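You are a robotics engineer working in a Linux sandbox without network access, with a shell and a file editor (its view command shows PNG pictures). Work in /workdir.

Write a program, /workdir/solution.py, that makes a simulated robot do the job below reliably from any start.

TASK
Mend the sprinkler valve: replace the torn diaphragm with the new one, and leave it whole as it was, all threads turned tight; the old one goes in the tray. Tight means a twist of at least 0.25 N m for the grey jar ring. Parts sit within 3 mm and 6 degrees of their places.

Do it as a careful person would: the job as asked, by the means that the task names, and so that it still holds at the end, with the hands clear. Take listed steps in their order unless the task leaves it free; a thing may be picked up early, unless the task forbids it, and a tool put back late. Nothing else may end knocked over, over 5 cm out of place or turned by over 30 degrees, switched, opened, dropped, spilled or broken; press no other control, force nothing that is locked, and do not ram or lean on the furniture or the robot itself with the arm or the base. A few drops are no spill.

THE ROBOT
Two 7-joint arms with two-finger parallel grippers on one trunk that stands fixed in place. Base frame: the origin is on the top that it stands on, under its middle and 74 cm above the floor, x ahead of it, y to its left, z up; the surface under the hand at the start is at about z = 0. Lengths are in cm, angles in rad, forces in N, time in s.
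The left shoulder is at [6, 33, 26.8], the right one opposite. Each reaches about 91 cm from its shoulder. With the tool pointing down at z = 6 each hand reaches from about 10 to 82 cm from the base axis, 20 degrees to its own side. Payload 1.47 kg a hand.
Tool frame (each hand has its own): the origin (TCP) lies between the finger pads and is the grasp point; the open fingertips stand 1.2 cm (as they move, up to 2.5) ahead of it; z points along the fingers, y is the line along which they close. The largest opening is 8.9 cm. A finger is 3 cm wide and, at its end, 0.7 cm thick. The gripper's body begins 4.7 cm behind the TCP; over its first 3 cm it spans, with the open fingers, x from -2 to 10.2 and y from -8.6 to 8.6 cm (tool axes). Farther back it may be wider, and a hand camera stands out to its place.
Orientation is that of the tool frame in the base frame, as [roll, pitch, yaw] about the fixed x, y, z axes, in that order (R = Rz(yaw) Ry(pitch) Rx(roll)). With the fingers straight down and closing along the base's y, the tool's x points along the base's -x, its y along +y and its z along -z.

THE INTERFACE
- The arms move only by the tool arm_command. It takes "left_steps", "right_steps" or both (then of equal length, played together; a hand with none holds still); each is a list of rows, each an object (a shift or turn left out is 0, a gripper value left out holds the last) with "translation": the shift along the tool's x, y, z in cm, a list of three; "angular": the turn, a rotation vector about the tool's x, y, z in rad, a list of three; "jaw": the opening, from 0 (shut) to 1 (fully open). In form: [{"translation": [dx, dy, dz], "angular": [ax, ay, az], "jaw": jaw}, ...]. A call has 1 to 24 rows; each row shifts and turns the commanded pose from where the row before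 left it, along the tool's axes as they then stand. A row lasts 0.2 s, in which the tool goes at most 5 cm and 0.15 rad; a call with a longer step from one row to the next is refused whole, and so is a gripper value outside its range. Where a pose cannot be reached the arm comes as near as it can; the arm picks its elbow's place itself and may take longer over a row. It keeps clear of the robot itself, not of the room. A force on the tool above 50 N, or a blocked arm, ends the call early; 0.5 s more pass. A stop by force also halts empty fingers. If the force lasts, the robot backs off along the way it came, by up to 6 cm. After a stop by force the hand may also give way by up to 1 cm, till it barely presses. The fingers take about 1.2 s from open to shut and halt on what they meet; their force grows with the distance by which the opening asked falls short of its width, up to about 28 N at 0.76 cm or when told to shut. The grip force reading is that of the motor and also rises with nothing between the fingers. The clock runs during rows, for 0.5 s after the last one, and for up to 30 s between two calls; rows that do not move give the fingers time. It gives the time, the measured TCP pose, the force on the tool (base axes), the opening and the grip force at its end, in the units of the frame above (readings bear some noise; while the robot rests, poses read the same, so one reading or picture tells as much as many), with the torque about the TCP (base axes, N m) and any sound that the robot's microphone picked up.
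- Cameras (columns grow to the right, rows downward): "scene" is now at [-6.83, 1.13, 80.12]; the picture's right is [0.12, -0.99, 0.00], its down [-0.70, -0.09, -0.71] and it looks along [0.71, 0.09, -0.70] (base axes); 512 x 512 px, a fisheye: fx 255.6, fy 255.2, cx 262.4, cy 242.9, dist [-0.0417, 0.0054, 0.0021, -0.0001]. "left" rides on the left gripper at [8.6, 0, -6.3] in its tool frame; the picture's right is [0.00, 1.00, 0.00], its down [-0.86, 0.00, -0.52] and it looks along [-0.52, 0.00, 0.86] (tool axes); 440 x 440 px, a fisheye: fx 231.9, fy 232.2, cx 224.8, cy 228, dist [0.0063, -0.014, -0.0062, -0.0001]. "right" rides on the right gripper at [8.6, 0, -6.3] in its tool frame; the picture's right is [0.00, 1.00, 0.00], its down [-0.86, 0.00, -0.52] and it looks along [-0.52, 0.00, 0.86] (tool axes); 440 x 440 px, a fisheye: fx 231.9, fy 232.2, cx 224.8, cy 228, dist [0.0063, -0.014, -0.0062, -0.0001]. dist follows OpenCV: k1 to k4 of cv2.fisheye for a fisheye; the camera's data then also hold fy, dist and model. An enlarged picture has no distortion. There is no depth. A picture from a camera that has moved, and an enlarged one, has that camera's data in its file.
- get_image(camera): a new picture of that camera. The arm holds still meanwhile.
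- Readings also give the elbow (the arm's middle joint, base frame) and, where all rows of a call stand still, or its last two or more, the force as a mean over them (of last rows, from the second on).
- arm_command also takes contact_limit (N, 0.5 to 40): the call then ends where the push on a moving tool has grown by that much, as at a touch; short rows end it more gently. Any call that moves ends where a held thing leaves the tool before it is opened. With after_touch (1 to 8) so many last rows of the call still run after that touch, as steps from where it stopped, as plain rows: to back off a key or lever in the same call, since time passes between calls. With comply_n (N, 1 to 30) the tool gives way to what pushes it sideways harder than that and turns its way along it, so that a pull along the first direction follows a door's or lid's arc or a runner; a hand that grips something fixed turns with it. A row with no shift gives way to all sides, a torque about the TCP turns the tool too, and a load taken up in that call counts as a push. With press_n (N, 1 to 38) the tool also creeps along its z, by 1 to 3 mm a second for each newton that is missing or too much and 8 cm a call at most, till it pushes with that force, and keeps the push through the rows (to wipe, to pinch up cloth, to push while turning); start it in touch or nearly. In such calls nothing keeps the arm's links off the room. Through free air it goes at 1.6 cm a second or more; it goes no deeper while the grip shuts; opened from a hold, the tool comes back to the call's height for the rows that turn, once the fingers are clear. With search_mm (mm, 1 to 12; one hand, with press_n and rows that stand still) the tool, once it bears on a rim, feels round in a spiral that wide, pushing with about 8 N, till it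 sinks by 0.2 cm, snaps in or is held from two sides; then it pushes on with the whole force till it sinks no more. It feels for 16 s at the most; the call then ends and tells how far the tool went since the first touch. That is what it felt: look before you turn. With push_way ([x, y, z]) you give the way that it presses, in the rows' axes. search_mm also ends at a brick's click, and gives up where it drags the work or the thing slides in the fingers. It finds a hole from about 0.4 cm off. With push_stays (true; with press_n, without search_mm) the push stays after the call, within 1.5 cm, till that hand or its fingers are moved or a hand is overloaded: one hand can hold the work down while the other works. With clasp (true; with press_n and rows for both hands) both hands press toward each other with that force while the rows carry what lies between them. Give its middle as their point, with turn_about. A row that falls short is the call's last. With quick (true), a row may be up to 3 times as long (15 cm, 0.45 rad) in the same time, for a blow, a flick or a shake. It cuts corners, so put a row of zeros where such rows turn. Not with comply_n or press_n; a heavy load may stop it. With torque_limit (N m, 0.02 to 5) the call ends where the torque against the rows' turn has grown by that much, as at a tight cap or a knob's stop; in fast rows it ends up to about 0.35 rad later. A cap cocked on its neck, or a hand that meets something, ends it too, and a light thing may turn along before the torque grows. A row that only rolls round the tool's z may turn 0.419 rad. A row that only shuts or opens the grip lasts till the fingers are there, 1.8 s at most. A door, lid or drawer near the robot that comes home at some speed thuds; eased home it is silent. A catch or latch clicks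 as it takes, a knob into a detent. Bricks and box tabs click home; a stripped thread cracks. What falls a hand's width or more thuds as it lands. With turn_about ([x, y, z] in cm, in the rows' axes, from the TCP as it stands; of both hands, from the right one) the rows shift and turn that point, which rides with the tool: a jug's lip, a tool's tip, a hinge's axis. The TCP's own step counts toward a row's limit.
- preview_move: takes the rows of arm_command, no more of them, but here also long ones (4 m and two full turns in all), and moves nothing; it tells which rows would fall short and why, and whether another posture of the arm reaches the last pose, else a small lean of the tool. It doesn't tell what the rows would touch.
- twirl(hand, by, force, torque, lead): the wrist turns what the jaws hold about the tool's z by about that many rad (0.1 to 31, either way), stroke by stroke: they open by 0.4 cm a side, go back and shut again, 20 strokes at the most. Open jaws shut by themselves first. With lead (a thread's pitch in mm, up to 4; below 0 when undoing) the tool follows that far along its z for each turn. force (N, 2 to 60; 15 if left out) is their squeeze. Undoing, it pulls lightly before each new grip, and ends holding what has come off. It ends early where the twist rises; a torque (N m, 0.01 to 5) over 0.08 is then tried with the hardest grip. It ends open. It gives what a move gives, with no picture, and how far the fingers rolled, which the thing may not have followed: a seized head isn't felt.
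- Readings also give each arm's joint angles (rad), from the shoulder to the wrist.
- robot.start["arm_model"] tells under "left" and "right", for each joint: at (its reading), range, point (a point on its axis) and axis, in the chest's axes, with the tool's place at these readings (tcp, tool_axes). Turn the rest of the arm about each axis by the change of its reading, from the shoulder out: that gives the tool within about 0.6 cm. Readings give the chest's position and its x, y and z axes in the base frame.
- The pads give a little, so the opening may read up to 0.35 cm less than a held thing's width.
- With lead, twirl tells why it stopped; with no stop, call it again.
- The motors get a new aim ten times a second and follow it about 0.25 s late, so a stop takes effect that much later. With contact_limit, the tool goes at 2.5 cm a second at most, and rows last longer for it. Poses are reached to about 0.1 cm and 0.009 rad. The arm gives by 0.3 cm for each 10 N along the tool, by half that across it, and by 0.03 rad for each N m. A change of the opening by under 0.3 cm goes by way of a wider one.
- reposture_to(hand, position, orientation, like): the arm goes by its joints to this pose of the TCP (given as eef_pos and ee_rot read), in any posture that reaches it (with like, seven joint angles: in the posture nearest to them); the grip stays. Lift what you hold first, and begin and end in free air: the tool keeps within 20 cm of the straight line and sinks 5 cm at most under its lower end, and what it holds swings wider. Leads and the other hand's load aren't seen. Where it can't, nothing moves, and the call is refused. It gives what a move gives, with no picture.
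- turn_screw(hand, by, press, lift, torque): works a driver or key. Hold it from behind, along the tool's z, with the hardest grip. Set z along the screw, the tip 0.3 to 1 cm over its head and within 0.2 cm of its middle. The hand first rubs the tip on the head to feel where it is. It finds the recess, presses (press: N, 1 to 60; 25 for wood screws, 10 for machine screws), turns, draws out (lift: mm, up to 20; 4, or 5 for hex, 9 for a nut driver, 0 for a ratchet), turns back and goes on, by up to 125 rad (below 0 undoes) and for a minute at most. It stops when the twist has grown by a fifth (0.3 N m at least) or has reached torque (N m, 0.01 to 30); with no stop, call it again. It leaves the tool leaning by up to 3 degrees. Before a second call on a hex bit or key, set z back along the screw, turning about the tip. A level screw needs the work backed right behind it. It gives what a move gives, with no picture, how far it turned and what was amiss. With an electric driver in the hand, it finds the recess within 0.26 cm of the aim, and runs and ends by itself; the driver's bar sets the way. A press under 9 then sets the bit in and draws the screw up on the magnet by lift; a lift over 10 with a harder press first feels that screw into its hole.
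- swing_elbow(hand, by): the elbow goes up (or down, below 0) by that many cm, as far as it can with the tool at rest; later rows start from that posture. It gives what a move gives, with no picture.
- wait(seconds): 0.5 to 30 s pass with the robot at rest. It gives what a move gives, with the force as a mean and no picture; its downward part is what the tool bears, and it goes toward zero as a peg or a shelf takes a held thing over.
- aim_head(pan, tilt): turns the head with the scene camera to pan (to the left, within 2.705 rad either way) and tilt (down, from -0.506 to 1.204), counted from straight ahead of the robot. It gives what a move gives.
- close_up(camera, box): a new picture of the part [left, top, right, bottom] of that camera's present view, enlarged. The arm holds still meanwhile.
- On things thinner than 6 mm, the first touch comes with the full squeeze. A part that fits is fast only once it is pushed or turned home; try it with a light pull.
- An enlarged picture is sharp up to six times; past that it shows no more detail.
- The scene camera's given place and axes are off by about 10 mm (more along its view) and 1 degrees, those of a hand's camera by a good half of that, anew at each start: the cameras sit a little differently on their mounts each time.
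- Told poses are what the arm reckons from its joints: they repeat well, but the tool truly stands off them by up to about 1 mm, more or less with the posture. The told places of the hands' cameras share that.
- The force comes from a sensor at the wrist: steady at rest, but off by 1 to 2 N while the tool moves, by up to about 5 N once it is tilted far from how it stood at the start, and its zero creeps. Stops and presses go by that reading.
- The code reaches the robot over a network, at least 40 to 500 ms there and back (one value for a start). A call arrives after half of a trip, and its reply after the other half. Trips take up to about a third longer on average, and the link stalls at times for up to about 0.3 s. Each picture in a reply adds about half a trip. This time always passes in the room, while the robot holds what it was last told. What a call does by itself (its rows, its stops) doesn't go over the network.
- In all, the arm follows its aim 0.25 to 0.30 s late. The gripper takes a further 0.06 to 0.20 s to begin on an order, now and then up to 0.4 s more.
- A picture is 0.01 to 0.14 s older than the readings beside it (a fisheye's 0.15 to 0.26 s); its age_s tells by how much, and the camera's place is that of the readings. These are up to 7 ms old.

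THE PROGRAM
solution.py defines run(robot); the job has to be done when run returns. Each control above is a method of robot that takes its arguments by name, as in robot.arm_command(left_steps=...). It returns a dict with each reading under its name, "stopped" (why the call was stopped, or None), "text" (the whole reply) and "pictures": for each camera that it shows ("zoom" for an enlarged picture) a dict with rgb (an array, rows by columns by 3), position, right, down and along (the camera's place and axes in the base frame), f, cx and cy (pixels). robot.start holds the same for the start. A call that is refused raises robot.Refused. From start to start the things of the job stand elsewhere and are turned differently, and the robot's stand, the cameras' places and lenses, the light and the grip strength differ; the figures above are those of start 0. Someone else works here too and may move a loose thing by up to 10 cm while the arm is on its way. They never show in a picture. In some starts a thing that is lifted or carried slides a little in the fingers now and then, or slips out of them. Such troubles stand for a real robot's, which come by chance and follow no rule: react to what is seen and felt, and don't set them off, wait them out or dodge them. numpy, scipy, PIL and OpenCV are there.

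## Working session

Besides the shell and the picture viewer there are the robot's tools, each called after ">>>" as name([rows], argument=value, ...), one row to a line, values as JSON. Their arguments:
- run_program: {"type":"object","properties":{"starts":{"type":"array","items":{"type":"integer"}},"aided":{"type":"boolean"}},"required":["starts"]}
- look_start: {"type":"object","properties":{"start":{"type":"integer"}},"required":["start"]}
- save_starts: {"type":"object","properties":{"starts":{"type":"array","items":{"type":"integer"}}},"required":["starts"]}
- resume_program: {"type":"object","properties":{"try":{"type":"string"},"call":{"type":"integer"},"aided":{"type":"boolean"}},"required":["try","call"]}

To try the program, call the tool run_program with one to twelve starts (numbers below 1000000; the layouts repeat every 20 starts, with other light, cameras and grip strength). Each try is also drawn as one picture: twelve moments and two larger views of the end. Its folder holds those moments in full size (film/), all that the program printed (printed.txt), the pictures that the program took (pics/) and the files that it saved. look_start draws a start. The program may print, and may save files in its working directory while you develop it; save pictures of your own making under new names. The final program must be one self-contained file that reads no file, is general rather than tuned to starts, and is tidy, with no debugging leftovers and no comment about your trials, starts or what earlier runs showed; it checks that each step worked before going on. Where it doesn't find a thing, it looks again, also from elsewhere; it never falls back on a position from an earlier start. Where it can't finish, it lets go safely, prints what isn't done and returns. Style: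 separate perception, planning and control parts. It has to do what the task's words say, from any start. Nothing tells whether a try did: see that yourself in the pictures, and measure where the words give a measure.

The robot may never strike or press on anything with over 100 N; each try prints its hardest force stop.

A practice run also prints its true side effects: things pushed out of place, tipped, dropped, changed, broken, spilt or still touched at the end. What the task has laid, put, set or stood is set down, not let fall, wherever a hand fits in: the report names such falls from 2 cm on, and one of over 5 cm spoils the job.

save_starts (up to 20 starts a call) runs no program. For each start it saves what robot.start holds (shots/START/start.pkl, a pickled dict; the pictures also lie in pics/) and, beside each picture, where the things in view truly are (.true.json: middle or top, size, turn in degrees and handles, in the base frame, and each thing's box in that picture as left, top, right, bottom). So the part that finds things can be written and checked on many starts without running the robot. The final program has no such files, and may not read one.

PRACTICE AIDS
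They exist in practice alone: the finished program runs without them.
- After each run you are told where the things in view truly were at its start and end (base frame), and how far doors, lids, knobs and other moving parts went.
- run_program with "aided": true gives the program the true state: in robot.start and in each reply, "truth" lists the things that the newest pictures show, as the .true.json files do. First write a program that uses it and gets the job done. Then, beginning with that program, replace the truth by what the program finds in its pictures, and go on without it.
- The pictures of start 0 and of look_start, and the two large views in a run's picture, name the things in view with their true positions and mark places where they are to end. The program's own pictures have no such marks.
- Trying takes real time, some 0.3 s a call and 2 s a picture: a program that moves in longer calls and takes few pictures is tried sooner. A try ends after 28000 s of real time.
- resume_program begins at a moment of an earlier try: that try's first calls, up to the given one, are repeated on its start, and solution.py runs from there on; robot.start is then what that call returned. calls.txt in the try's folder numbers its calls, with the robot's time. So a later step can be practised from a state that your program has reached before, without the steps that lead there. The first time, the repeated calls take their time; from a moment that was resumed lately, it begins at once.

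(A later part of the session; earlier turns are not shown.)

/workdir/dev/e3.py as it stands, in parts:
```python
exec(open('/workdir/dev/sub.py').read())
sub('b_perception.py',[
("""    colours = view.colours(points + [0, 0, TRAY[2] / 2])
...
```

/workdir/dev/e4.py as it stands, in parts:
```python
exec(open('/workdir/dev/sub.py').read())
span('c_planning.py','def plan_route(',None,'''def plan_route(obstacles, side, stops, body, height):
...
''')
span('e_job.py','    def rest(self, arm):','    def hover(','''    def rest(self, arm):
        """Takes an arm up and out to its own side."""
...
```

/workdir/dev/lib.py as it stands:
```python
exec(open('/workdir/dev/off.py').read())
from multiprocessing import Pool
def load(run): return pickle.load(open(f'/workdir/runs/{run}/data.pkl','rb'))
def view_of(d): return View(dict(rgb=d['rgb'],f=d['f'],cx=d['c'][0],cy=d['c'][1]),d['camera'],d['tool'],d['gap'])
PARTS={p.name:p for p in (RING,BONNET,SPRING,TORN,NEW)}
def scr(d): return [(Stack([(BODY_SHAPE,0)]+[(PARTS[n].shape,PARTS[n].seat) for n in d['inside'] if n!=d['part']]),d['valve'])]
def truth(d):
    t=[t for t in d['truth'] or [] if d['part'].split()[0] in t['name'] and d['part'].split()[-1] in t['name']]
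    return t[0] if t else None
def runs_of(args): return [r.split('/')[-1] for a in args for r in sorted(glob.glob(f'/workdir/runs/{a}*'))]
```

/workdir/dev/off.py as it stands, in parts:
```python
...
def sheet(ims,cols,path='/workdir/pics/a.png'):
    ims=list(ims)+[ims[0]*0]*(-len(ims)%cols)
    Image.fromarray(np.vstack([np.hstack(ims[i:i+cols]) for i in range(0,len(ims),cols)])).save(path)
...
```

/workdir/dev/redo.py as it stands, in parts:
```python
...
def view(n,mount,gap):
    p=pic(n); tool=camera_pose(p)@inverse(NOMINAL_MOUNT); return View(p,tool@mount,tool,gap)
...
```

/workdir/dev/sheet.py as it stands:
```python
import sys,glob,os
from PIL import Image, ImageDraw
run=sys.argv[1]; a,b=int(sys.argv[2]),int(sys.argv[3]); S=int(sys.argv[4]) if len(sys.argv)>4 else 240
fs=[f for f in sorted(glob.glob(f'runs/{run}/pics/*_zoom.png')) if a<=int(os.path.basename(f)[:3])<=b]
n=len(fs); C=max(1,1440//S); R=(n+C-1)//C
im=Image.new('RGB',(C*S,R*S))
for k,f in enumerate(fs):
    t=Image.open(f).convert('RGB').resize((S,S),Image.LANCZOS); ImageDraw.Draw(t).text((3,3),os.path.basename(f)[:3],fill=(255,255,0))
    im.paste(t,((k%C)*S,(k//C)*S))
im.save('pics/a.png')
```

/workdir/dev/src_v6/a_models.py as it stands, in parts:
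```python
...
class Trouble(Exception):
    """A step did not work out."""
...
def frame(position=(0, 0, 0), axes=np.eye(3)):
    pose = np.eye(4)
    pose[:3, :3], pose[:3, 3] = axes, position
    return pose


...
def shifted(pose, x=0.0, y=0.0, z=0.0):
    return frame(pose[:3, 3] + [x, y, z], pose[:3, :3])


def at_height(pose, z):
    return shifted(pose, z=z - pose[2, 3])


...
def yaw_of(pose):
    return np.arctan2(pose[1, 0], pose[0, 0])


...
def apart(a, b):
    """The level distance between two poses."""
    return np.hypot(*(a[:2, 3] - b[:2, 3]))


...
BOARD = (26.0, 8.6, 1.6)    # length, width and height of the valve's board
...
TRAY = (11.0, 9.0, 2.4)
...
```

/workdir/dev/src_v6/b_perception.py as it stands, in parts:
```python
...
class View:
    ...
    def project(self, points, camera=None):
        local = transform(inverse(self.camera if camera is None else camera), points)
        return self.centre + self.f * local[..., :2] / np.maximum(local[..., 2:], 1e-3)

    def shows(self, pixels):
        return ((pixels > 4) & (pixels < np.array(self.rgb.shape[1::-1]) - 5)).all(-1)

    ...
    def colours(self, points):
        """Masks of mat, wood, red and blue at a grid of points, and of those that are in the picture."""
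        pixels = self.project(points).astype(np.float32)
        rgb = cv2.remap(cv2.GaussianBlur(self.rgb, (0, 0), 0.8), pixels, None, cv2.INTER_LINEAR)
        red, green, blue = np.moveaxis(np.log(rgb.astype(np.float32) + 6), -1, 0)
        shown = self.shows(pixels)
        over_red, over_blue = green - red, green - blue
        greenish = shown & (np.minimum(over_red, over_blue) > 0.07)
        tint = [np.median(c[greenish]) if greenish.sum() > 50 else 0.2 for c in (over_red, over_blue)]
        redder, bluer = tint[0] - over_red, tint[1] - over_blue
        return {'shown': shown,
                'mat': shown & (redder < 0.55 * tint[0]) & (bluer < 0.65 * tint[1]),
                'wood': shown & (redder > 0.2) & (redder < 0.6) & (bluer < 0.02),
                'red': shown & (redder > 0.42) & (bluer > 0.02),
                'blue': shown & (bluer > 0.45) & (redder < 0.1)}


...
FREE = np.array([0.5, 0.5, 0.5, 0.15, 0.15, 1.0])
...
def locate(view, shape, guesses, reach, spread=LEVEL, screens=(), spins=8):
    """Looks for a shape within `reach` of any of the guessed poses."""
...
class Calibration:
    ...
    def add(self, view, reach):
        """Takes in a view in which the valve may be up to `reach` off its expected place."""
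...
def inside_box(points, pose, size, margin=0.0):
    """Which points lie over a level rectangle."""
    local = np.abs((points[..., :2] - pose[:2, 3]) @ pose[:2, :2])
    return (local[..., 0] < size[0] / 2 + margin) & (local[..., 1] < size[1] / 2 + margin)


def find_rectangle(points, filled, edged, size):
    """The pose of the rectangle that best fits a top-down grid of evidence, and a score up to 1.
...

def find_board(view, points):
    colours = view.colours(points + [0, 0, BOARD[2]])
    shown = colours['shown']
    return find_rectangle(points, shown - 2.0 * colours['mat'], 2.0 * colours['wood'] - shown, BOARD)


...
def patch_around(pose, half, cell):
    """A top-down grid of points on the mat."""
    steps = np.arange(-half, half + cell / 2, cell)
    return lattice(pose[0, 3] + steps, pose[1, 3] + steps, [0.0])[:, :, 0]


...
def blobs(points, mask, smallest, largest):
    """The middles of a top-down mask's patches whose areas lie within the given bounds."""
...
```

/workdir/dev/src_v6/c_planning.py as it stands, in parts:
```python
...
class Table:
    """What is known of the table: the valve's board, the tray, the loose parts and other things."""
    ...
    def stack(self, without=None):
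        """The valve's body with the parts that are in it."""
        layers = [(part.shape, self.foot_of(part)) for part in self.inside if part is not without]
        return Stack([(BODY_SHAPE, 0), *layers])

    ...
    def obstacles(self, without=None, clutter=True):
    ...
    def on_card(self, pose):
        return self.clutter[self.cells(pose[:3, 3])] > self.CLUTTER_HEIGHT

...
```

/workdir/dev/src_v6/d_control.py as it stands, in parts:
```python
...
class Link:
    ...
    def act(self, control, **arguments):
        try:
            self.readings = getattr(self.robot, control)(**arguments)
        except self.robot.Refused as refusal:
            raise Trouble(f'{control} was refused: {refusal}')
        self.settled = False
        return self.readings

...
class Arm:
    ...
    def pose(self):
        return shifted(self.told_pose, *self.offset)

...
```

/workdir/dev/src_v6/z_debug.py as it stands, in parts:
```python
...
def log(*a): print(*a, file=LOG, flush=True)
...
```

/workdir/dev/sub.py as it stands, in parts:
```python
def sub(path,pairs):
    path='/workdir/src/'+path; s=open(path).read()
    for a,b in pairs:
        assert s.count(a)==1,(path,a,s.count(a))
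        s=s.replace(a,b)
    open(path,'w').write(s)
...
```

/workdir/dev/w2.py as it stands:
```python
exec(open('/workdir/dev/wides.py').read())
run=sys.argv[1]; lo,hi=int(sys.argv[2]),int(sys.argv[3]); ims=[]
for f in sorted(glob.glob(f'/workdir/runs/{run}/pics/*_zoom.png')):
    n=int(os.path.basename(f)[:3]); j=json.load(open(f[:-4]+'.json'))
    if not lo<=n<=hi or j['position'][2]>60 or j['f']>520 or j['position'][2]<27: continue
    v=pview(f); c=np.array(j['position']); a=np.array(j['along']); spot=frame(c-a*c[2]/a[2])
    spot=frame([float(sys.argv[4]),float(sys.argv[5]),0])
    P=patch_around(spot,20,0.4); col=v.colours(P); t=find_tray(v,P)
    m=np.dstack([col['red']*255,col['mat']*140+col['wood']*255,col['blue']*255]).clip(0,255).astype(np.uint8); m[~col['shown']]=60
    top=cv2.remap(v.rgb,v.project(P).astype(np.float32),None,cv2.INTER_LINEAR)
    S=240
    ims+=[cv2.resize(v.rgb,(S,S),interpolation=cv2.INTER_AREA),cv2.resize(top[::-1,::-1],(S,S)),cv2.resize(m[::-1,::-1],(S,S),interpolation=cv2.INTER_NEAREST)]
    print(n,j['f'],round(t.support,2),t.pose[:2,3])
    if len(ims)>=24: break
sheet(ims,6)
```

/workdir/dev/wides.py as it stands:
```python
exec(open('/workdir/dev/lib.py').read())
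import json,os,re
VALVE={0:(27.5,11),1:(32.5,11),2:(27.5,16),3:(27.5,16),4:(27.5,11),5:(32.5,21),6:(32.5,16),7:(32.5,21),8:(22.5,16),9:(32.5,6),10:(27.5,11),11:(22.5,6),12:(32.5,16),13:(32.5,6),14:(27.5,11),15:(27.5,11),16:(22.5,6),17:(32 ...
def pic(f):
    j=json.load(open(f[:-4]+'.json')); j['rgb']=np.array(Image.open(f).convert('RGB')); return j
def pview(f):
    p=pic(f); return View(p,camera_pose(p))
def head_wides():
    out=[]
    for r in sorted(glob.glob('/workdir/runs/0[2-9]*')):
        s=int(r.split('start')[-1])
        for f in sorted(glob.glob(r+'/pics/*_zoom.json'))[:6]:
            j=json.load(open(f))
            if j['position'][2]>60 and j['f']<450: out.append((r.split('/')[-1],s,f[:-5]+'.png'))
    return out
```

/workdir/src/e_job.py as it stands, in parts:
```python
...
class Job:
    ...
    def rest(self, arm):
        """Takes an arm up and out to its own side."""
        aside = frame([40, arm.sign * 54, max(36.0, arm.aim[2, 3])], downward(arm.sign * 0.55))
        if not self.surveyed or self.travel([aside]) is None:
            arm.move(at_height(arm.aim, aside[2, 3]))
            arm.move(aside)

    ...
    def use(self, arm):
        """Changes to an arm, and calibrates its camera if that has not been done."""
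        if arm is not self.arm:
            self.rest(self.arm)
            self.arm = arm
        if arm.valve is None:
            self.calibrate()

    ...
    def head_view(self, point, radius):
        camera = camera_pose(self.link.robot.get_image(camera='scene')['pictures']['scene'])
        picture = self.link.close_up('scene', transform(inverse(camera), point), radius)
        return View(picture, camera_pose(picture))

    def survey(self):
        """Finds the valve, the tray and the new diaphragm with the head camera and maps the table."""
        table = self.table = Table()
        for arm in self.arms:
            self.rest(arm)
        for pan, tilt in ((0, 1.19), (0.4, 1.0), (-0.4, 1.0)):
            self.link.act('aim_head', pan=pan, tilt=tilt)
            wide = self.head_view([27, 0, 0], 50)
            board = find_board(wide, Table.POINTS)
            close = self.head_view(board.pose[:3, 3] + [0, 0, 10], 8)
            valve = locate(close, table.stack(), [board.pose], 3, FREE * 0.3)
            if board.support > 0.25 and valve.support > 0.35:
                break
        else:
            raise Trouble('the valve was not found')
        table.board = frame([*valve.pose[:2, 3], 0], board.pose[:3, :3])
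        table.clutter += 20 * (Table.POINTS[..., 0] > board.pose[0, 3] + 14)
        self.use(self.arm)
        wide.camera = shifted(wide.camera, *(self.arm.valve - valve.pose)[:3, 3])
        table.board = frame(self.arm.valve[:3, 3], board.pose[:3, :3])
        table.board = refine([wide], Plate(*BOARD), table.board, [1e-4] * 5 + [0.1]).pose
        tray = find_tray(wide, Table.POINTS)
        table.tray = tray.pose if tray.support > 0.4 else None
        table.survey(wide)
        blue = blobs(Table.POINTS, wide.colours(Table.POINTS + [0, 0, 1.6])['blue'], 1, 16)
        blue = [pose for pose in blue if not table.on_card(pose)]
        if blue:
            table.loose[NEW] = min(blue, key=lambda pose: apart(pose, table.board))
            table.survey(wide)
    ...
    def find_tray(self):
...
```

View /workdir/pics/a.png

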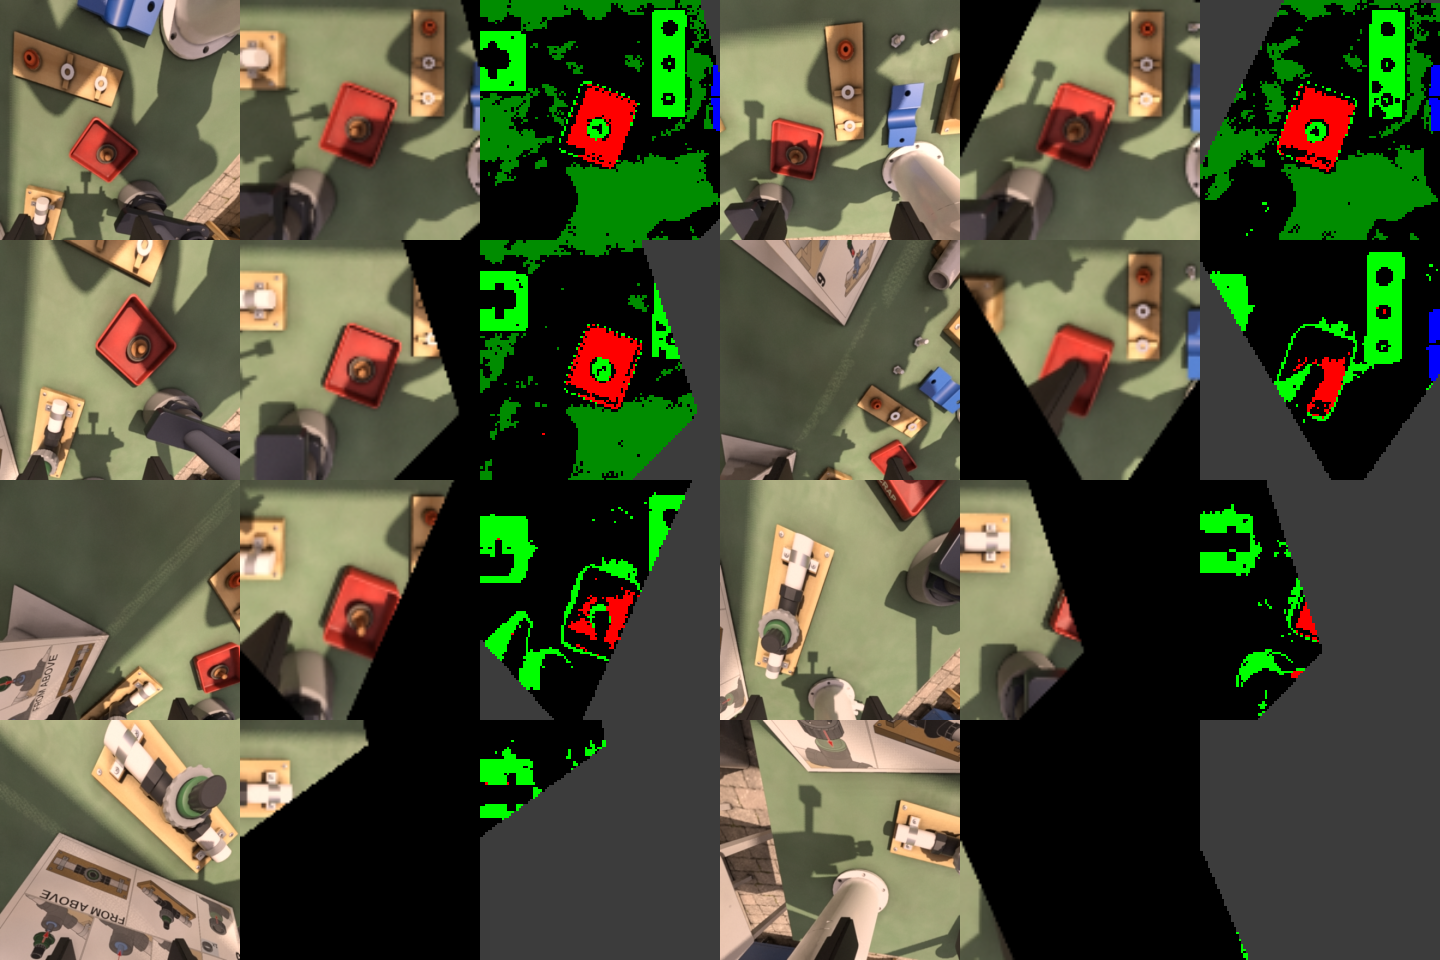

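```bash
cd /workdir && cat >> dev/wides.py <<'E'
def hand_wides():
    out=[]
    for r in sorted(glob.glob('/workdir/runs/0[2-9]*')):
        s=int(r.split('start')[-1])
        for f in sorted(glob.glob(r+'/pics/*_zoom.json')):
            j=json.load(open(f))
            if 27<j['position'][2]<45 and j['f']<330: out.append((r.split('/')[-1],s,f[:-5]+'.png'))
    return out
def centre_spot(v):
    c=v.camera[:3,3]; a=v.camera[:3,:3]@np.r_[(np.array(v.rgb.shape[1::-1])/2-v.centre)/v.f,1]
    return frame(c-a*c[2]/a[2])
def chroma(v,P):
    px=v.project(P).astype(np.float32)
    rgb=cv2.remap(cv2.GaussianBlur(v.rgb,(0,0),0.8),px,None,cv2.INTER_LINEAR)
    r,g,b=np.moveaxis(np.log(rgb.astype(np.float32)+6),-1,0)
    return g-r,g-b,g,v.shows(px)
E
cat > dev/w3.py <<'E'
exec(open('/workdir/dev/wides.py').read())
def one(a):
    run,s,f=a; v=pview(f); head=v.camera[2,3]>60
    P=Table.POINTS if head else patch_around(centre_spot(v),18,0.4)
    gr,gb,g,sh=chroma(v,P)
    H,ex,ey=np.histogram2d(gr[sh],gb[sh],[np.arange(-0.2,0.8,0.01),np.arange(-0.2,0.8,0.01)])
    H=ndimage.gaussian_filter(H,3); i,j=np.unravel_index(H.argmax(),H.shape)
    m=ex[i]+.005,ey[j]+.005
    d=np.hypot(gr-m[0],gb-m[1])[sh]
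    return (run,head,*np.round(m,2),round((d<0.1).mean(),2),f)
seen=set(); U=[]
for w in head_wides():
    if w[1] not in seen: seen.add(w[1]); U.append(w)
seen=set()
for w in hand_wides():
    if w[1] not in seen: seen.add(w[1]); U.append(w)
with Pool(2) as p: R=p.map(one,U)
for head in (True,False):
    print(' '.join(f'{r[0].split("start")[1]}:({r[2]:.2f},{r[3]:.2f},{r[4]:.1f})' for r in sorted(R,key=lambda r:r[2]) if r[1]==head)); print()
print(len(hand_wides()))
E
python dev/w3.py
```

```text
8:(-0.04,0.08,0.4) 22:(-0.04,0.05,0.4) 2:(-0.03,0.02,0.4) 16:(0.01,-0.01,0.4) 42:(0.02,0.01,0.4) 208:(0.03,-0.01,0.4) 9:(0.09,0.30,0.6) 114:(0.10,0.27,0.5) 44:(0.12,0.28,0.5) 50:(0.12,0.28,0.5) 7:(0.13,0.26,0.5) 47:(0.13,0.27,0.5) 1:(0.14,0.22,0.6) 4:(0.14,0.25,0.6) 115:(0.14,0.23,0.5) 201:(0.14,0.23,0.5) 12:(0.15,0.25,0.6) 13:(0.15,0.29,0.6) 6:(0.15,0.27,0.6) 40:(0.15,0.23,0.5) 121:(0.15,0.31,0.5) 205:(0.15,0.20,0.5) 0:(0.16,0.25,0.5) 11:(0.16,0.26,0.5) 19:(0.16,0.19,0.6) 41:(0.16,0.24,0.5) 49:(0.16,0.25,0.6) 51:(0.16,0.22,0.5) 113:(0.16,0.24,0.6) 118:(0.16,0.24,0.5) 200:(0.16,0.23,0.6) 204:(0.16,0.22,0.6) 209:(0.16,0.22,0.6) 25:(0.17,0.23,0.5) 15:(0.17,0.28,0.5) 48:(0.17,0.27,0.4) 116:(0.17,0.23,0.5) 18:(0.18,0.33,0.5) 46:(0.18,0.19,0.6) 123:(0.18,0.21,0.5) 206:(0.18,0.19,0.5) 210:(0.18,0.17,0.5) 10:(0.19,0.17,0.5) 45:(0.19,0.23,0.5) 5:(0.20,0.20,0.5) 14:(0.20,0.27,0.5) 3:(0.20,0.13,0.6) 119:(0.20,0.23,0.6) 203:(0.20,0.18,0.6) 207:(0.20,0.29,0.5) 43:(0.21,0.18,0.5) 117:(0.21,0.15,0.5) 120:(0.21,0.16,0.5) 202:(0.21,0.20,0.5) 211:(0.21,0.22,0.5) 17:(0.22,0.22,0.5) 112:(0.22,0.18,0.6) 122:(0.23,0.17,0.5)

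18:(-0.03,0.09,0.4) 19:(-0.03,-0.01,0.4) 208:(0.02,0.30,0.7) 9:(0.11,0.27,0.7) 12:(0.12,0.26,0.5) 6:(0.12,0.29,0.8) 4:(0.12,0.26,0.7) 51:(0.12,0.24,0.7) 50:(0.13,0.27,0.7) 114:(0.13,0.28,0.7) 209:(0.13,0.26,0.7) 11:(0.14,0.26,0.7) 44:(0.14,0.30,0.7) 47:(0.14,0.25,0.7) 115:(0.14,0.24,0.6) 2:(0.15,0.23,0.7) 8:(0.15,0.26,0.7) 45:(0.15,0.26,0.8) 116:(0.15,0.25,0.6) 1:(0.16,0.21,0.7) 13:(0.16,0.29,0.6) 40:(0.16,0.19,0.6) 121:(0.16,0.30,0.6) 200:(0.16,0.27,0.6) 5:(0.17,0.22,0.7) 14:(0.17,0.26,0.7) 16:(0.17,0.21,0.6) 7:(0.17,0.23,0.6) 112:(0.17,0.20,0.5) 118:(0.17,0.26,0.7) 119:(0.17,0.26,0.6) 15:(0.18,0.25,0.7) 205:(0.18,0.20,0.8) 207:(0.18,0.29,0.7) 41:(0.19,0.22,0.7) 43:(0.19,0.20,0.7) 48:(0.19,0.24,0.7) 49:(0.19,0.22,0.7) 113:(0.19,0.23,0.6) 203:(0.19,0.18,0.7) 211:(0.19,0.20,0.7) 10:(0.20,0.14,0.7) 42:(0.20,0.20,0.7) 201:(0.20,0.20,0.7) 206:(0.20,0.25,0.8) 3:(0.21,0.14,0.7) 46:(0.21,0.16,0.4) 123:(0.21,0.21,0.7) 202:(0.21,0.22,0.7) 204:(0.21,0.19,0.7) 122:(0.22,0.18,0.7) 17:(0.23,0.20,0.7) 120:(0.23,0.16,0.6) 210:(0.23,0.17,0.7) 117:(0.26,0.12,0.7) 0:(0.27,0.16,0.6)

1021
```

```bash
cd /workdir && cat > dev/w4.py <<'E'
exec(open('/workdir/dev/wides.py').read())
def one(a):
    run,s,f=a; v=pview(f); head=v.camera[2,3]>60
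    P=Table.POINTS if head else patch_around(centre_spot(v),18,0.4)
    gr,gb,g,sh=chroma(v,P)
    cand=sh&(gr+gb>0.2)&(np.abs(gr-gb)<0.4)
    t=np.median(gr[cand]),np.median(gb[cand])
    tr=find_tray(v,P); out=[run,head,np.round(t,2),round(tr.support,2)]
    gr2,gb2,g2,sh2=chroma(v,P+[0,0,1.0])
    m=inside_box(P,tr.pose,TRAY,-1.0)&(np.linalg.norm(P[...,:2]-tr.pose[:2,3],axis=-1)>3.2)&sh2
    out+=[np.percentile(t[0]-gr2[m],[10,50,90]).round(2),np.percentile(t[1]-gb2[m],[10,50,90]).round(2)]
    gr3,gb3,g3,sh3=chroma(v,P+[0,0,1.6])
    w=sh3&(t[0]-gr3>0.2)&(t[1]-gb3<0.02)&(np.linalg.norm(P[...,:2]-VALVE[s%20],axis=-1)<13)&~inside_box(P,tr.pose,TRAY,2.0)
    if w.sum()>20: out+=['wood',np.percentile(t[0]-gr3[w],[10,50,90]).round(2),np.percentile(t[1]-gb3[w],[10,50,90]).round(2)]
    return out
seen=set(); U=[]
for w in head_wides():
    if w[1] not in seen: seen.add(w[1]); U.append(w)
seen=set()
for w in hand_wides()[::-1]:
    if w[1] not in seen: seen.add(w[1]); U.append(w)
with Pool(2) as p: R=p.map(one,U)
for head in (True,False):
    Q=[r for r in R if r[1]==head]
    Q.sort(key=lambda r:r[3])
    for r in Q[:9]+Q[-3:]: print(*r)
    G=[r for r in Q if r[3]>0.45]
    print('tray redder p10 min',min(r[4][0] for r in G),'p50 range',min(r[4][1] for r in G),max(r[4][1] for r in G),'bluer p10 min',min(r[5][0] for r in G), 'p50',min(r[5][1] for r in G),max(r[5][1] for r in G))
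    G=[r for r in Q if len(r)>6]
    print('wood redder p50',min(r[7][1] for r in G),max(r[7][1] for r in G),'p90 max',max(r[7][2] for r in G),'bluer p50',min(r[8][1] for r in G),max(r[8][1] for r in G))
E
python dev/w4.py
```

```text
multiprocessing.pool.RemoteTraceback: 
"""
Traceback (most recent call last):
  File "/workdir/dev/w4.py", line 11, in one
    out+=[np.percentile(t[0]-gr2[m],[10,50,90]).round(2),np.percentile(t[1]-gb2[m],[10,50,90]).round(2)]
          ~~~~~~~~~~~~~^^^^^^^^^^^^^^^^^^^^^^^^
IndexError: index -1 is out of bounds for axis 0 with size 0
"""

The above exception was the direct cause of the following exception:

Traceback (most recent call last):
  File "/workdir/dev/w4.py", line 22, in <module>
    with Pool(2) as p: R=p.map(one,U)
                         ~~~~~^^^^^^^
IndexError: index -1 is out of bounds for axis 0 with size 0
```

```bash
cd /workdir && sed -i 's/^    out+=\[np.percentile(t\[0\]-gr2/    if m.sum()<5: return None\n&/; s/R=p.map(one,U)/R=[r for r in p.map(one,U) if r]/' dev/w4.py && python dev/w4.py 2>&1 | tail -32
```

```text
021_start8 True [0.14 0.25] 0.61 [0.6  0.73 0.78] [0.09 0.1  0.12] wood [0.23 0.3  0.36] [-0.19 -0.11 -0.04]
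034_start121 True [0.14 0.3 ] 0.64 [0.86 1.09 1.23] [0.09 0.12 0.18] wood [0.25 0.31 0.37] [-0.2  -0.09 -0.02]
046_start209 True [0.15 0.22] 0.64 [0.66 0.79 0.83] [0.09 0.11 0.13] wood [0.23 0.31 0.37] [-0.2  -0.1  -0.02]
023_start13 True [0.15 0.29] 0.66 [0.75 0.87 0.96] [0.12 0.14 0.16] wood [0.24 0.29 0.36] [-0.19 -0.08 -0.03]
033_start47 True [0.13 0.26] 0.68 [0.85 0.98 1.11] [0.08 0.11 0.14] wood [0.22 0.29 0.36] [-0.18 -0.1  -0.03]
021_start5 True [0.2  0.18] 0.71 [0.68 0.84 0.91] [0.09 0.11 0.13] wood [0.25 0.31 0.36] [-0.18 -0.1  -0.03]
034_start114 True [0.09 0.27] 0.71 [0.71 0.85 0.95] [0.12 0.14 0.16] wood [0.24 0.3  0.39] [-0.23 -0.09 -0.02]
046_start205 True [0.15 0.19] 0.74 [0.71 0.85 0.9 ] [0.1  0.12 0.14] wood [0.21 0.28 0.4 ] [-0.22 -0.09 -0.04]
046_start206 True [0.18 0.18] 0.74 [0.73 0.89 1.07] [0.09 0.11 0.13] wood [0.23 0.29 0.35] [-0.16 -0.09 -0.03]
025_start7 True [0.12 0.25] 0.93 [0.99 1.04 1.11] [0.11 0.15 0.18] wood [0.24 0.31 0.35] [-0.14 -0.08 -0.02]
046_start211 True [0.2  0.21] 0.93 [0.99 1.05 1.1 ] [0.14 0.16 0.19] wood [0.28 0.33 0.36] [-0.12 -0.08 -0.04]
034_start120 True [0.21 0.16] 0.95 [0.99 1.04 1.07] [0.14 0.16 0.18] wood [0.24 0.33 0.35] [-0.11 -0.08 -0.03]
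tray redder p10 min 0.6 p50 range 0.73 1.09 bluer p10 min 0.08 p50 0.1 0.2
wood redder p50 0.28 0.34 p90 max 0.4 bluer p50 -0.11 -0.06
047_start208 False [0.02 0.29] 0.43 [0.84 0.96 1.04] [0.12 0.14 0.22] wood [0.22 0.27 0.34] [-0.15 -0.1  -0.06]
046_start209 False [0.13 0.25] 0.54 [0.8  0.89 1.02] [0.1  0.12 0.14] wood [0.26 0.32 0.38] [-0.17 -0.09 -0.04]
046_start203 False [0.18 0.18] 0.57 [0.94 1.03 1.12] [0.06 0.08 0.12] wood [0.26 0.33 0.36] [-0.22 -0.11 -0.07]
033_start44 False [0.14 0.29] 0.59 [0.85 0.91 1.04] [0.11 0.14 0.15] wood [0.29 0.32 0.36] [-0.22 -0.11 -0.05]
045_start121 False [0.15 0.3 ] 0.6 [0.92 1.05 1.16] [0.1  0.14 0.22]
028_start4 False [0.13 0.25] 0.6 [0.81 0.91 1.02] [0.11 0.13 0.15] wood [0.28 0.32 0.35] [-0.16 -0.1  -0.05]
033_start43 False [0.18 0.19] 0.62 [0.97 1.04 1.12] [0.06 0.08 0.14] wood [0.3  0.32 0.36] [-0.19 -0.09 -0.05]
033_start40 False [0.14 0.2 ] 0.62 [0.91 0.98 1.07] [0.09 0.17 0.2 ] wood [0.31 0.34 0.37] [-0.18 -0.1  -0.06]
033_start51 False [0.12 0.23] 0.63 [0.75 0.87 1.02] [0.12 0.14 0.2 ] wood [0.22 0.31 0.35] [-0.22 -0.11 -0.06]
032_start10 False [0.19 0.14] 0.84 [0.94 0.98 1.03] [0.14 0.16 0.19] wood [0.31 0.35 0.39] [-0.17 -0.11 -0.06]
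034_start113 False [0.19 0.22] 0.85 [0.89 1.   1.08] [0.13 0.15 0.17] wood [0.29 0.33 0.37] [-0.18 -0.11 -0.06]
032_start2 False [0.21 0.16] 0.93 [0.92 0.97 1.04] [0.11 0.13 0.23]
tray redder p10 min 0.7 p50 range 0.76 1.07 bluer p10 min 0.06 p50 0.08 0.2
wood redder p50 0.27 0.35 p90 max 0.39 bluer p50 -0.17 -0.06
```

```bash
cd /workdir && cp -r src dev/src_v6b && python - <<'E'
exec(open('dev/sub.py').read())
sub('b_perception.py',[("""        greenish = shown & (np.minimum(over_red, over_blue) > 0.07)
        tint = [np.median(c[greenish]) if greenish.sum() > 50 else 0.2 for c in (over_red, over_blue)]
        redder, bluer = tint[0] - over_red, tint[1] - over_blue
        return {'shown': shown,
                'mat': shown & (redder < 0.55 * tint[0]) & (bluer < 0.65 * tint[1]),
                'wood': shown & (redder > 0.2) & (redder < 0.6) & (bluer < 0.02),
                'red': shown & (redder > 0.42) & (bluer > 0.02),
""","""        greenish = shown & (over_red + over_blue > 0.2) & (np.abs(over_red - over_blue) < 0.4)
        tint = [np.median(c[greenish]) if greenish.sum() > 50 else 0.2 for c in (over_red, over_blue)]
        redder, bluer = tint[0] - over_red, tint[1] - over_blue
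        return {'shown': shown,
                'mat': shown & (redder + bluer < 0.52 * sum(tint)) & (np.abs(redder - bluer) < 0.22),
                'wood': shown & (redder > 0.2) & (redder < 0.6) & (bluer < 0.02),
                'red': shown & (redder > 0.42) & (bluer > -0.02),
"""),
('''"""Masks of mat, wood, red and blue at a grid of points, and of those that are in the picture."""''',
'''"""Masks of mat, wood, red and blue at a grid of points, and of those that are in the picture.

        Colours are taken relative to the mat's, which carries the cast of the light and of the camera.
        """''')])
E
python dev/w2.py 046_start208 200 330 17 0
```

```text
207 259.9 0.81 [12.6 -9.2]
231 264.6 0.81 [12.6 -9.6]
235 485.8 0.73 [12.6 -9.6]
247 261.5 0.8 [12.6 -9.6]
248 410.6 0.29 [12.6 -9.6]
256 275.0 0.16 [  9.8 -10.4]
272 259.7 0.77 [12.6 -9.2]
275 422.6 0.03 [ 30.6 -14.4]
```

View /workdir/pics/a.png

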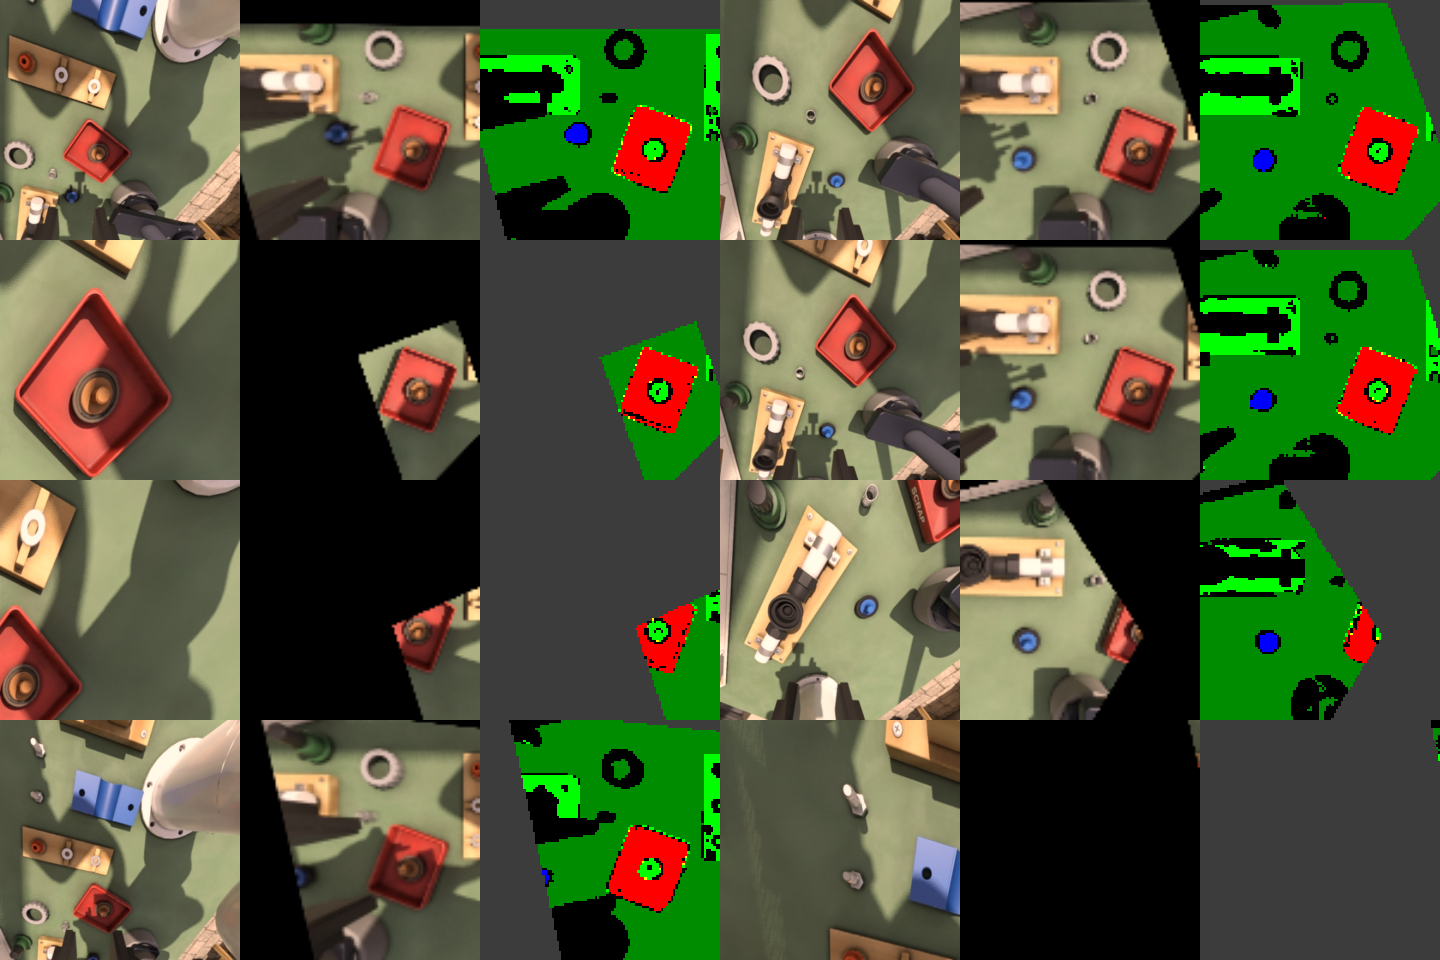

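```bash
cd /workdir && cat > dev/w5.py <<'E'
exec(open('/workdir/dev/wides.py').read())
def one(a):
    run,s,f=a; v=pview(f); P=Table.POINTS
    c=v.colours(P+[0,0,BOARD[2]]); shown=c['shown']
    near=np.linalg.norm(P[...,:2]-VALVE[s%20],axis=-1)<17
    t=find_rectangle(P,(shown-2.0*c['mat'])*near,(2.0*c['wood']-shown)*near,BOARD)
    o=find_rectangle(P,(shown-2.0*c['mat'])*~near,(2.0*c['wood']-shown)*~near,BOARD)
    tr=find_tray(v,P)
    fs=sorted(glob.glob(os.path.dirname(f)+'/*_zoom.png')); close=pview(fs[fs.index(f)+1])
    b=find_board(v,P); T=Table()
    val=locate(close,T.stack(),[b.pose],3,FREE*0.3)
    gr,gb,g,sh=chroma(v,P+[0,0,4.5]); ref=np.median(g[v.colours(P+[0,0,4.5])['mat']])
    dk=[np.mean((g-ref)[inside_box(P,x.pose,(10,2.5))]).round(2) for x in (t,o)]
    T.board=frame([*val.pose[:2,3],0],b.pose[:3,:3]); T.tray=tr.pose
    T.clutter+=20*(P[...,0]>b.pose[0,3]+14); T.survey(v)
    blue=[p for p in blobs(P,v.colours(P+[0,0,1.6])['blue'],1,16) if not T.on_card(p)]
    blue.sort(key=lambda p:apart(p,T.board))
    im=np.dstack([T.obstacles().heights*9+60*(T.obstacles().heights>0),T.bare*90,0*T.bare]).clip(0,255).astype(np.uint8)[::-1,::-1]
    return (run,round(t.support,2),round(o.support,2),'tray',round(tr.support,2),'valve',round(val.support,2),np.hypot(*(val.pose[:2,3]-VALVE[s%20])).round(1),'dark',*dk,len(blue),blue[0][:2,3].round(1) if blue else None),im
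W=head_wides(); seen=set(); U=[]
for w in W:
    if w[1] not in seen: seen.add(w[1]); U.append(w)
with Pool(2) as p: R=p.map(one,U)
for r,_ in R: print(*r)
sheet([im for _,im in R][-42:],7)
E
python dev/w5.py
```

```text
020_start0 0.52 0.15 tray 0.94 valve 0.86 1.0 dark -0.0 -0.68 1 [17.   3.4]
021_start1 0.53 0.21 tray 0.88 valve 0.8 1.9 dark -0.26 0.73 1 [13.9 -5.1]
021_start11 0.53 0.15 tray 0.81 valve 0.82 0.9 dark -0.65 -0.05 1 [10.7  1.8]
021_start2 0.53 0.22 tray 0.9 valve 0.82 2.5 dark -0.05 0.53 1 [10.6  7.2]
021_start4 0.55 0.16 tray 0.89 valve 0.83 3.2 dark -0.74 -0.29 1 [36.1  4. ]
021_start5 0.52 0.39 tray 0.91 valve 0.84 0.9 dark -0.15 0.02 2 [39.  11.2]
021_start8 0.48 0.09 tray 0.83 valve 0.85 1.2 dark 0.31 0.22 2 [14.5  1.9]
023_start10 0.53 0.17 tray 0.91 valve 0.8 2.9 dark -0.35 -0.04 1 [ 11.5 -12. ]
023_start12 0.53 0.2 tray 0.86 valve 0.83 2.9 dark -0.72 0.03 1 [24.5 -6.5]
023_start13 0.55 0.17 tray 0.88 valve 0.86 1.1 dark -0.69 -0.54 1 [23.  -4.8]
023_start14 0.55 0.15 tray 0.9 valve 0.84 0.6 dark -0.53 -0.3 1 [20.9  6.1]
023_start16 0.59 0.18 tray 0.87 valve 0.82 2.6 dark -0.08 0.64 1 [  4.5 -12.2]
023_start17 0.49 0.17 tray 0.9 valve 0.84 1.5 dark -0.41 -0.13 1 [21.3 -7.3]
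023_start3 0.57 0.15 tray 0.93 valve 0.79 2.1 dark -0.39 0.65 1 [19.8  3.7]
023_start6 0.57 0.34 tray 0.86 valve 0.84 1.7 dark -0.65 -0.09 1 [30.2 -2.8]
023_start9 0.56 0.19 tray 0.9 valve 0.82 0.5 dark -0.63 -0.16 1 [39.2 -7.8]
024_start22 0.52 0.19 tray 0.92 valve 0.81 0.6 dark -0.12 -0.04 1 [8.  6.2]
024_start25 0.5 0.42 tray 0.9 valve 0.86 0.4 dark -0.35 0.25 1 [39.8 10.8]
025_start7 0.57 0.45 tray 0.94 valve 0.82 1.5 dark -0.34 0.22 1 [25.3 16.5]
029_start15 0.49 0.16 tray 0.87 valve 0.82 2.5 dark -0.65 -0.09 1 [10.2 -0.5]
030_start18 0.57 0.21 tray 0.88 valve 0.81 2.2 dark -0.66 0.01 1 [12.7 -1.5]
030_start19 0.55 0.17 tray 0.87 valve 0.87 1.6 dark 0.2 -0.66 2 [12.8  2.5]
033_start40 0.57 0.18 tray 0.86 valve 0.87 1.0 dark -0.04 -0.69 1 [16.5  2. ]
033_start41 0.45 0.16 tray 0.86 valve 0.83 1.9 dark -0.4 0.26 1 [10.9 -6.7]
033_start42 0.57 0.17 tray 0.89 valve 0.83 1.2 dark -0.1 0.0 1 [9.3 6.3]
033_start43 0.58 0.16 tray 0.9 valve 0.82 1.3 dark -0.1 0.02 2 [18.5  3.6]
033_start44 0.56 0.16 tray 0.86 valve 0.84 1.0 dark -0.69 -0.2 1 [34.1  5.8]
033_start45 0.54 0.44 tray 0.94 valve 0.85 0.8 dark -0.34 0.12 1 [39.5 11.3]
033_start46 0.48 0.29 tray 0.89 valve 0.78 2.9 dark -0.36 0.09 1 [33.4 -0.6]
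033_start47 0.48 0.44 tray 0.8 valve 0.87 2.2 dark -0.75 0.1 1 [25.7 15.4]
033_start48 0.59 0.18 tray 0.88 valve 0.86 0.5 dark -0.61 -0.21 1 [14.5  2.3]
033_start49 0.5 0.23 tray 0.9 valve 0.78 2.8 dark -0.38 0.57 1 [38.  -4.3]
033_start50 0.6 0.19 tray 0.88 valve 0.84 0.9 dark -0.71 -0.18 1 [  8.5 -13. ]
033_start51 0.51 0.1 tray 0.88 valve 0.86 2.5 dark -0.62 0.07 1 [11.6  3.4]
034_start112 0.56 0.24 tray 0.9 valve 0.87 1.8 dark -0.24 0.42 1 [22.1 -5.2]
034_start113 0.52 0.19 tray 0.9 valve 0.84 0.4 dark -0.58 -0.62 1 [24.1 -4.2]
034_start114 0.56 0.18 tray 0.87 valve 0.86 0.8 dark -0.7 -0.76 1 [20.1  6.5]
034_start115 0.45 0.19 tray 0.92 valve 0.82 0.4 dark -0.38 -0.04 1 [12.9 -0.9]
034_start116 0.55 0.19 tray 0.88 valve 0.84 1.9 dark -0.47 -0.13 2 [  8.3 -13. ]
034_start117 0.55 0.2 tray 0.88 valve 0.8 1.0 dark -0.36 -0.04 1 [22.1 -9.6]
034_start118 0.53 0.21 tray 0.92 valve 0.76 0.8 dark -0.33 0.79 1 [11.  -1.7]
034_start119 0.51 0.22 tray 0.88 valve 0.85 0.2 dark -0.58 0.01 1 [12.   3.2]
034_start120 0.54 0.22 tray 0.95 valve 0.81 0.7 dark -0.35 0.73 1 [16.2  2.3]
034_start121 0.57 0.2 tray 0.73 valve 0.84 1.9 dark -0.63 0.11 1 [11.8 -3.2]
034_start122 0.5 0.17 tray 0.91 valve 0.83 1.3 dark -0.33 -0.22 1 [9.7 6. ]
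034_start123 0.57 0.19 tray 0.93 valve 0.83 0.6 dark -0.56 0.5 1 [17.4  4.3]
046_start200 0.58 0.15 tray 0.94 valve 0.83 1.4 dark -0.48 0.27 1 [16.8  3.8]
046_start201 0.58 0.28 tray 0.88 valve 0.84 0.6 dark -0.37 0.51 1 [11.2 -4.6]
046_start202 0.58 0.24 tray 0.89 valve 0.8 1.3 dark -0.32 0.66 1 [8.4 7.5]
046_start203 0.5 0.21 tray 0.91 valve 0.83 1.2 dark -0.06 0.02 1 [18.8  5.8]
046_start204 0.47 0.21 tray 0.87 valve 0.84 0.9 dark -0.46 -0.35 1 [36.5  7.6]
046_start205 0.41 0.31 tray 0.85 valve 0.85 1.1 dark -0.05 0.64 1 [39.8 11.2]
046_start206 0.57 0.32 tray 0.85 valve 0.85 2.1 dark -0.22 0.46 1 [29.8 -3. ]
046_start207 0.52 0.49 tray 0.83 valve 0.0 2.0 dark -0.68 0.05 1 [24.1 17.3]
046_start208 0.58 0.16 tray 0.92 valve 0.83 0.9 dark -0.06 -0.11 2 [14.8  3.6]
046_start209 0.47 0.18 tray 0.84 valve 0.86 2.4 dark -0.15 -0.11 1 [41.1 -9.3]
046_start210 0.53 0.19 tray 0.88 valve 0.77 1.7 dark -0.37 -0.6 1 [  8.4 -11.8]
046_start211 0.54 0.15 tray 0.93 valve 0.81 0.3 dark -0.34 0.21 2 [10.1  1.5]
```

View /workdir/pics/a.png

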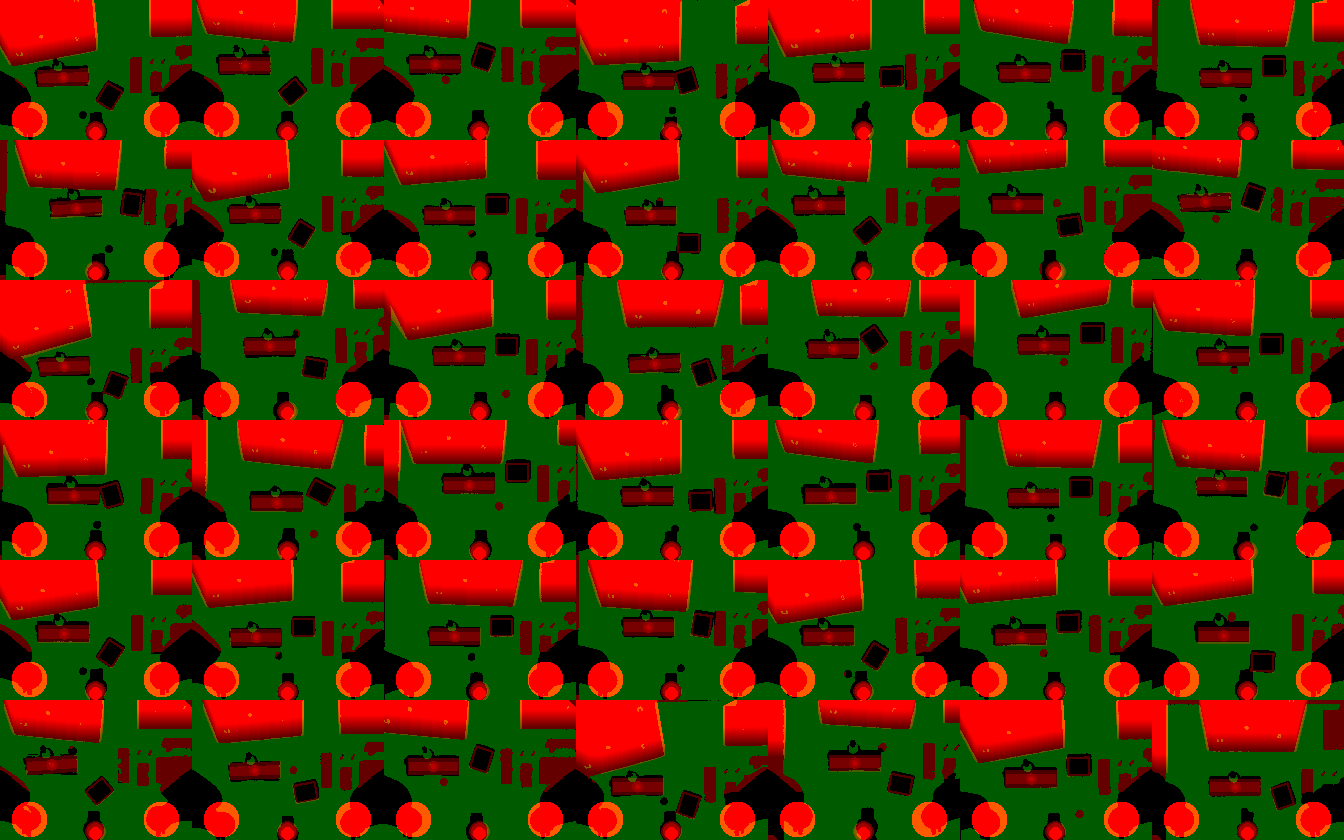

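```bash
cd /workdir && python - <<'E'
exec(open('dev/sub.py').read())
sub('b_perception.py',[("""def find_board(view, points):
    colours = view.colours(points + [0, 0, BOARD[2]])
    shown = colours['shown']
    return find_rectangle(points, shown - 2.0 * colours['mat'], 2.0 * colours['wood'] - shown, BOARD)
""",'''def find_boards(view, points):
    """The three likeliest poses of the valve's board, the best first."""
    colours = view.colours(points + [0, 0, BOARD[2]])
    filled, edged = colours['shown'] - 2.0 * colours['mat'], 2.0 * colours['wood'] - colours['shown']
    for _ in range(3):
        board = find_rectangle(points, filled, edged, BOARD).pose
        yield board
        edged[inside_box(points, board, BOARD, -1.0) | inside_box(points, board, BOARD, 1.0)] = -1
''')])
sub('b_perception.py',[("edged[inside_box(points, board, BOARD, -1.0) | inside_box(points, board, BOARD, 1.0)] = -1","""taken = inside_box(points, board, BOARD, 1.0)
        filled[taken] = edged[taken] = -1""")])
sub('e_job.py',[('''    def survey(self):
        """Finds the valve, the tray and the new diaphragm with the head camera and maps the table."""
        table = self.table = Table()
        for arm in self.arms:
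            self.rest(arm)
        for pan, tilt in ((0, 1.19), (0.4, 1.0), (-0.4, 1.0)):
            self.link.act('aim_head', pan=pan, tilt=tilt)
            wide = self.head_view([27, 0, 0], 50)
            board = find_board(wide, Table.POINTS)
            close = self.head_view(board.pose[:3, 3] + [0, 0, 10], 8)
            valve = locate(close, table.stack(), [board.pose], 3, FREE * 0.3)
            if board.support > 0.25 and valve.support > 0.35:
                break
        else:
            raise Trouble('the valve was not found')
        table.board = frame([*valve.pose[:2, 3], 0], board.pose[:3, :3])
        table.clutter += 20 * (Table.POINTS[..., 0] > board.pose[0, 3] + 14)
        self.use(self.arm)
        wide.camera = shifted(wide.camera, *(self.arm.valve - valve.pose)[:3, 3])
        table.board = frame(self.arm.valve[:3, 3], board.pose[:3, :3])
''','''    def spot_valve(self):
        """Looks for the valve with the head camera; gives a wide view and the pose of the valve's board in it."""
        for pan, tilt in ((0, 1.19), (0.4, 1.0), (-0.4, 1.0)):
            self.link.act('aim_head', pan=pan, tilt=tilt)
            wide = self.head_view([27, 0, 0], 50)
            for board in find_boards(wide, Table.POINTS):
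                close = self.head_view(board[:3, 3] + [0, 0, 10], 8)
                valve = locate(close, self.table.stack(), [board], 3, FREE * 0.3)
                if valve.support > 0.58:
                    return wide, frame(valve.pose[:3, 3], board[:3, :3])
        raise Trouble('the valve was not found')

    def survey(self):
        """Finds the valve, the tray and the new diaphragm and maps the table."""
        table = self.table = Table()
        for arm in self.arms:
            self.rest(arm)
        wide, board = self.spot_valve()
        table.board = at_height(board, 0)
        table.clutter += 20 * (Table.POINTS[..., 0] > board[0, 3] + 14)
        self.use(self.arm)
        wide.camera = shifted(wide.camera, *(self.arm.valve - board)[:3, 3])
        table.board = frame(self.arm.valve[:3, 3], board[:3, :3])
''')])
E
python - <<'E'
exec(open('/workdir/dev/wides.py').read())
v=pview('runs/046_start207/pics/011_zoom.png'); c=pview('runs/046_start207/pics/013_zoom.png')
B=list(find_boards(v,Table.POINTS))
for b in B: print(b[:2,3], np.degrees(yaw_of(b)))
for b in B[:2]:
  for d in ([0,0],[2,0],[0,2],[-2,0],[0,-2]):
    try: print(round(locate(c,Table().stack(),[shifted(b,*d)],3,FREE*0.3).support,2),end=' ')
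    except Exception as e: print(type(e),e)
E
python dev/sheet.py 046_start211 265 420 180
```

```text
[32.5 23. ] 90.0
[ 32. -42.] 90.0
[ 22.5 -42. ] 90.0
0.0 0.0 0.0 0.0 0.0 0.37 0.37 0.33 0.37 0.37 
```

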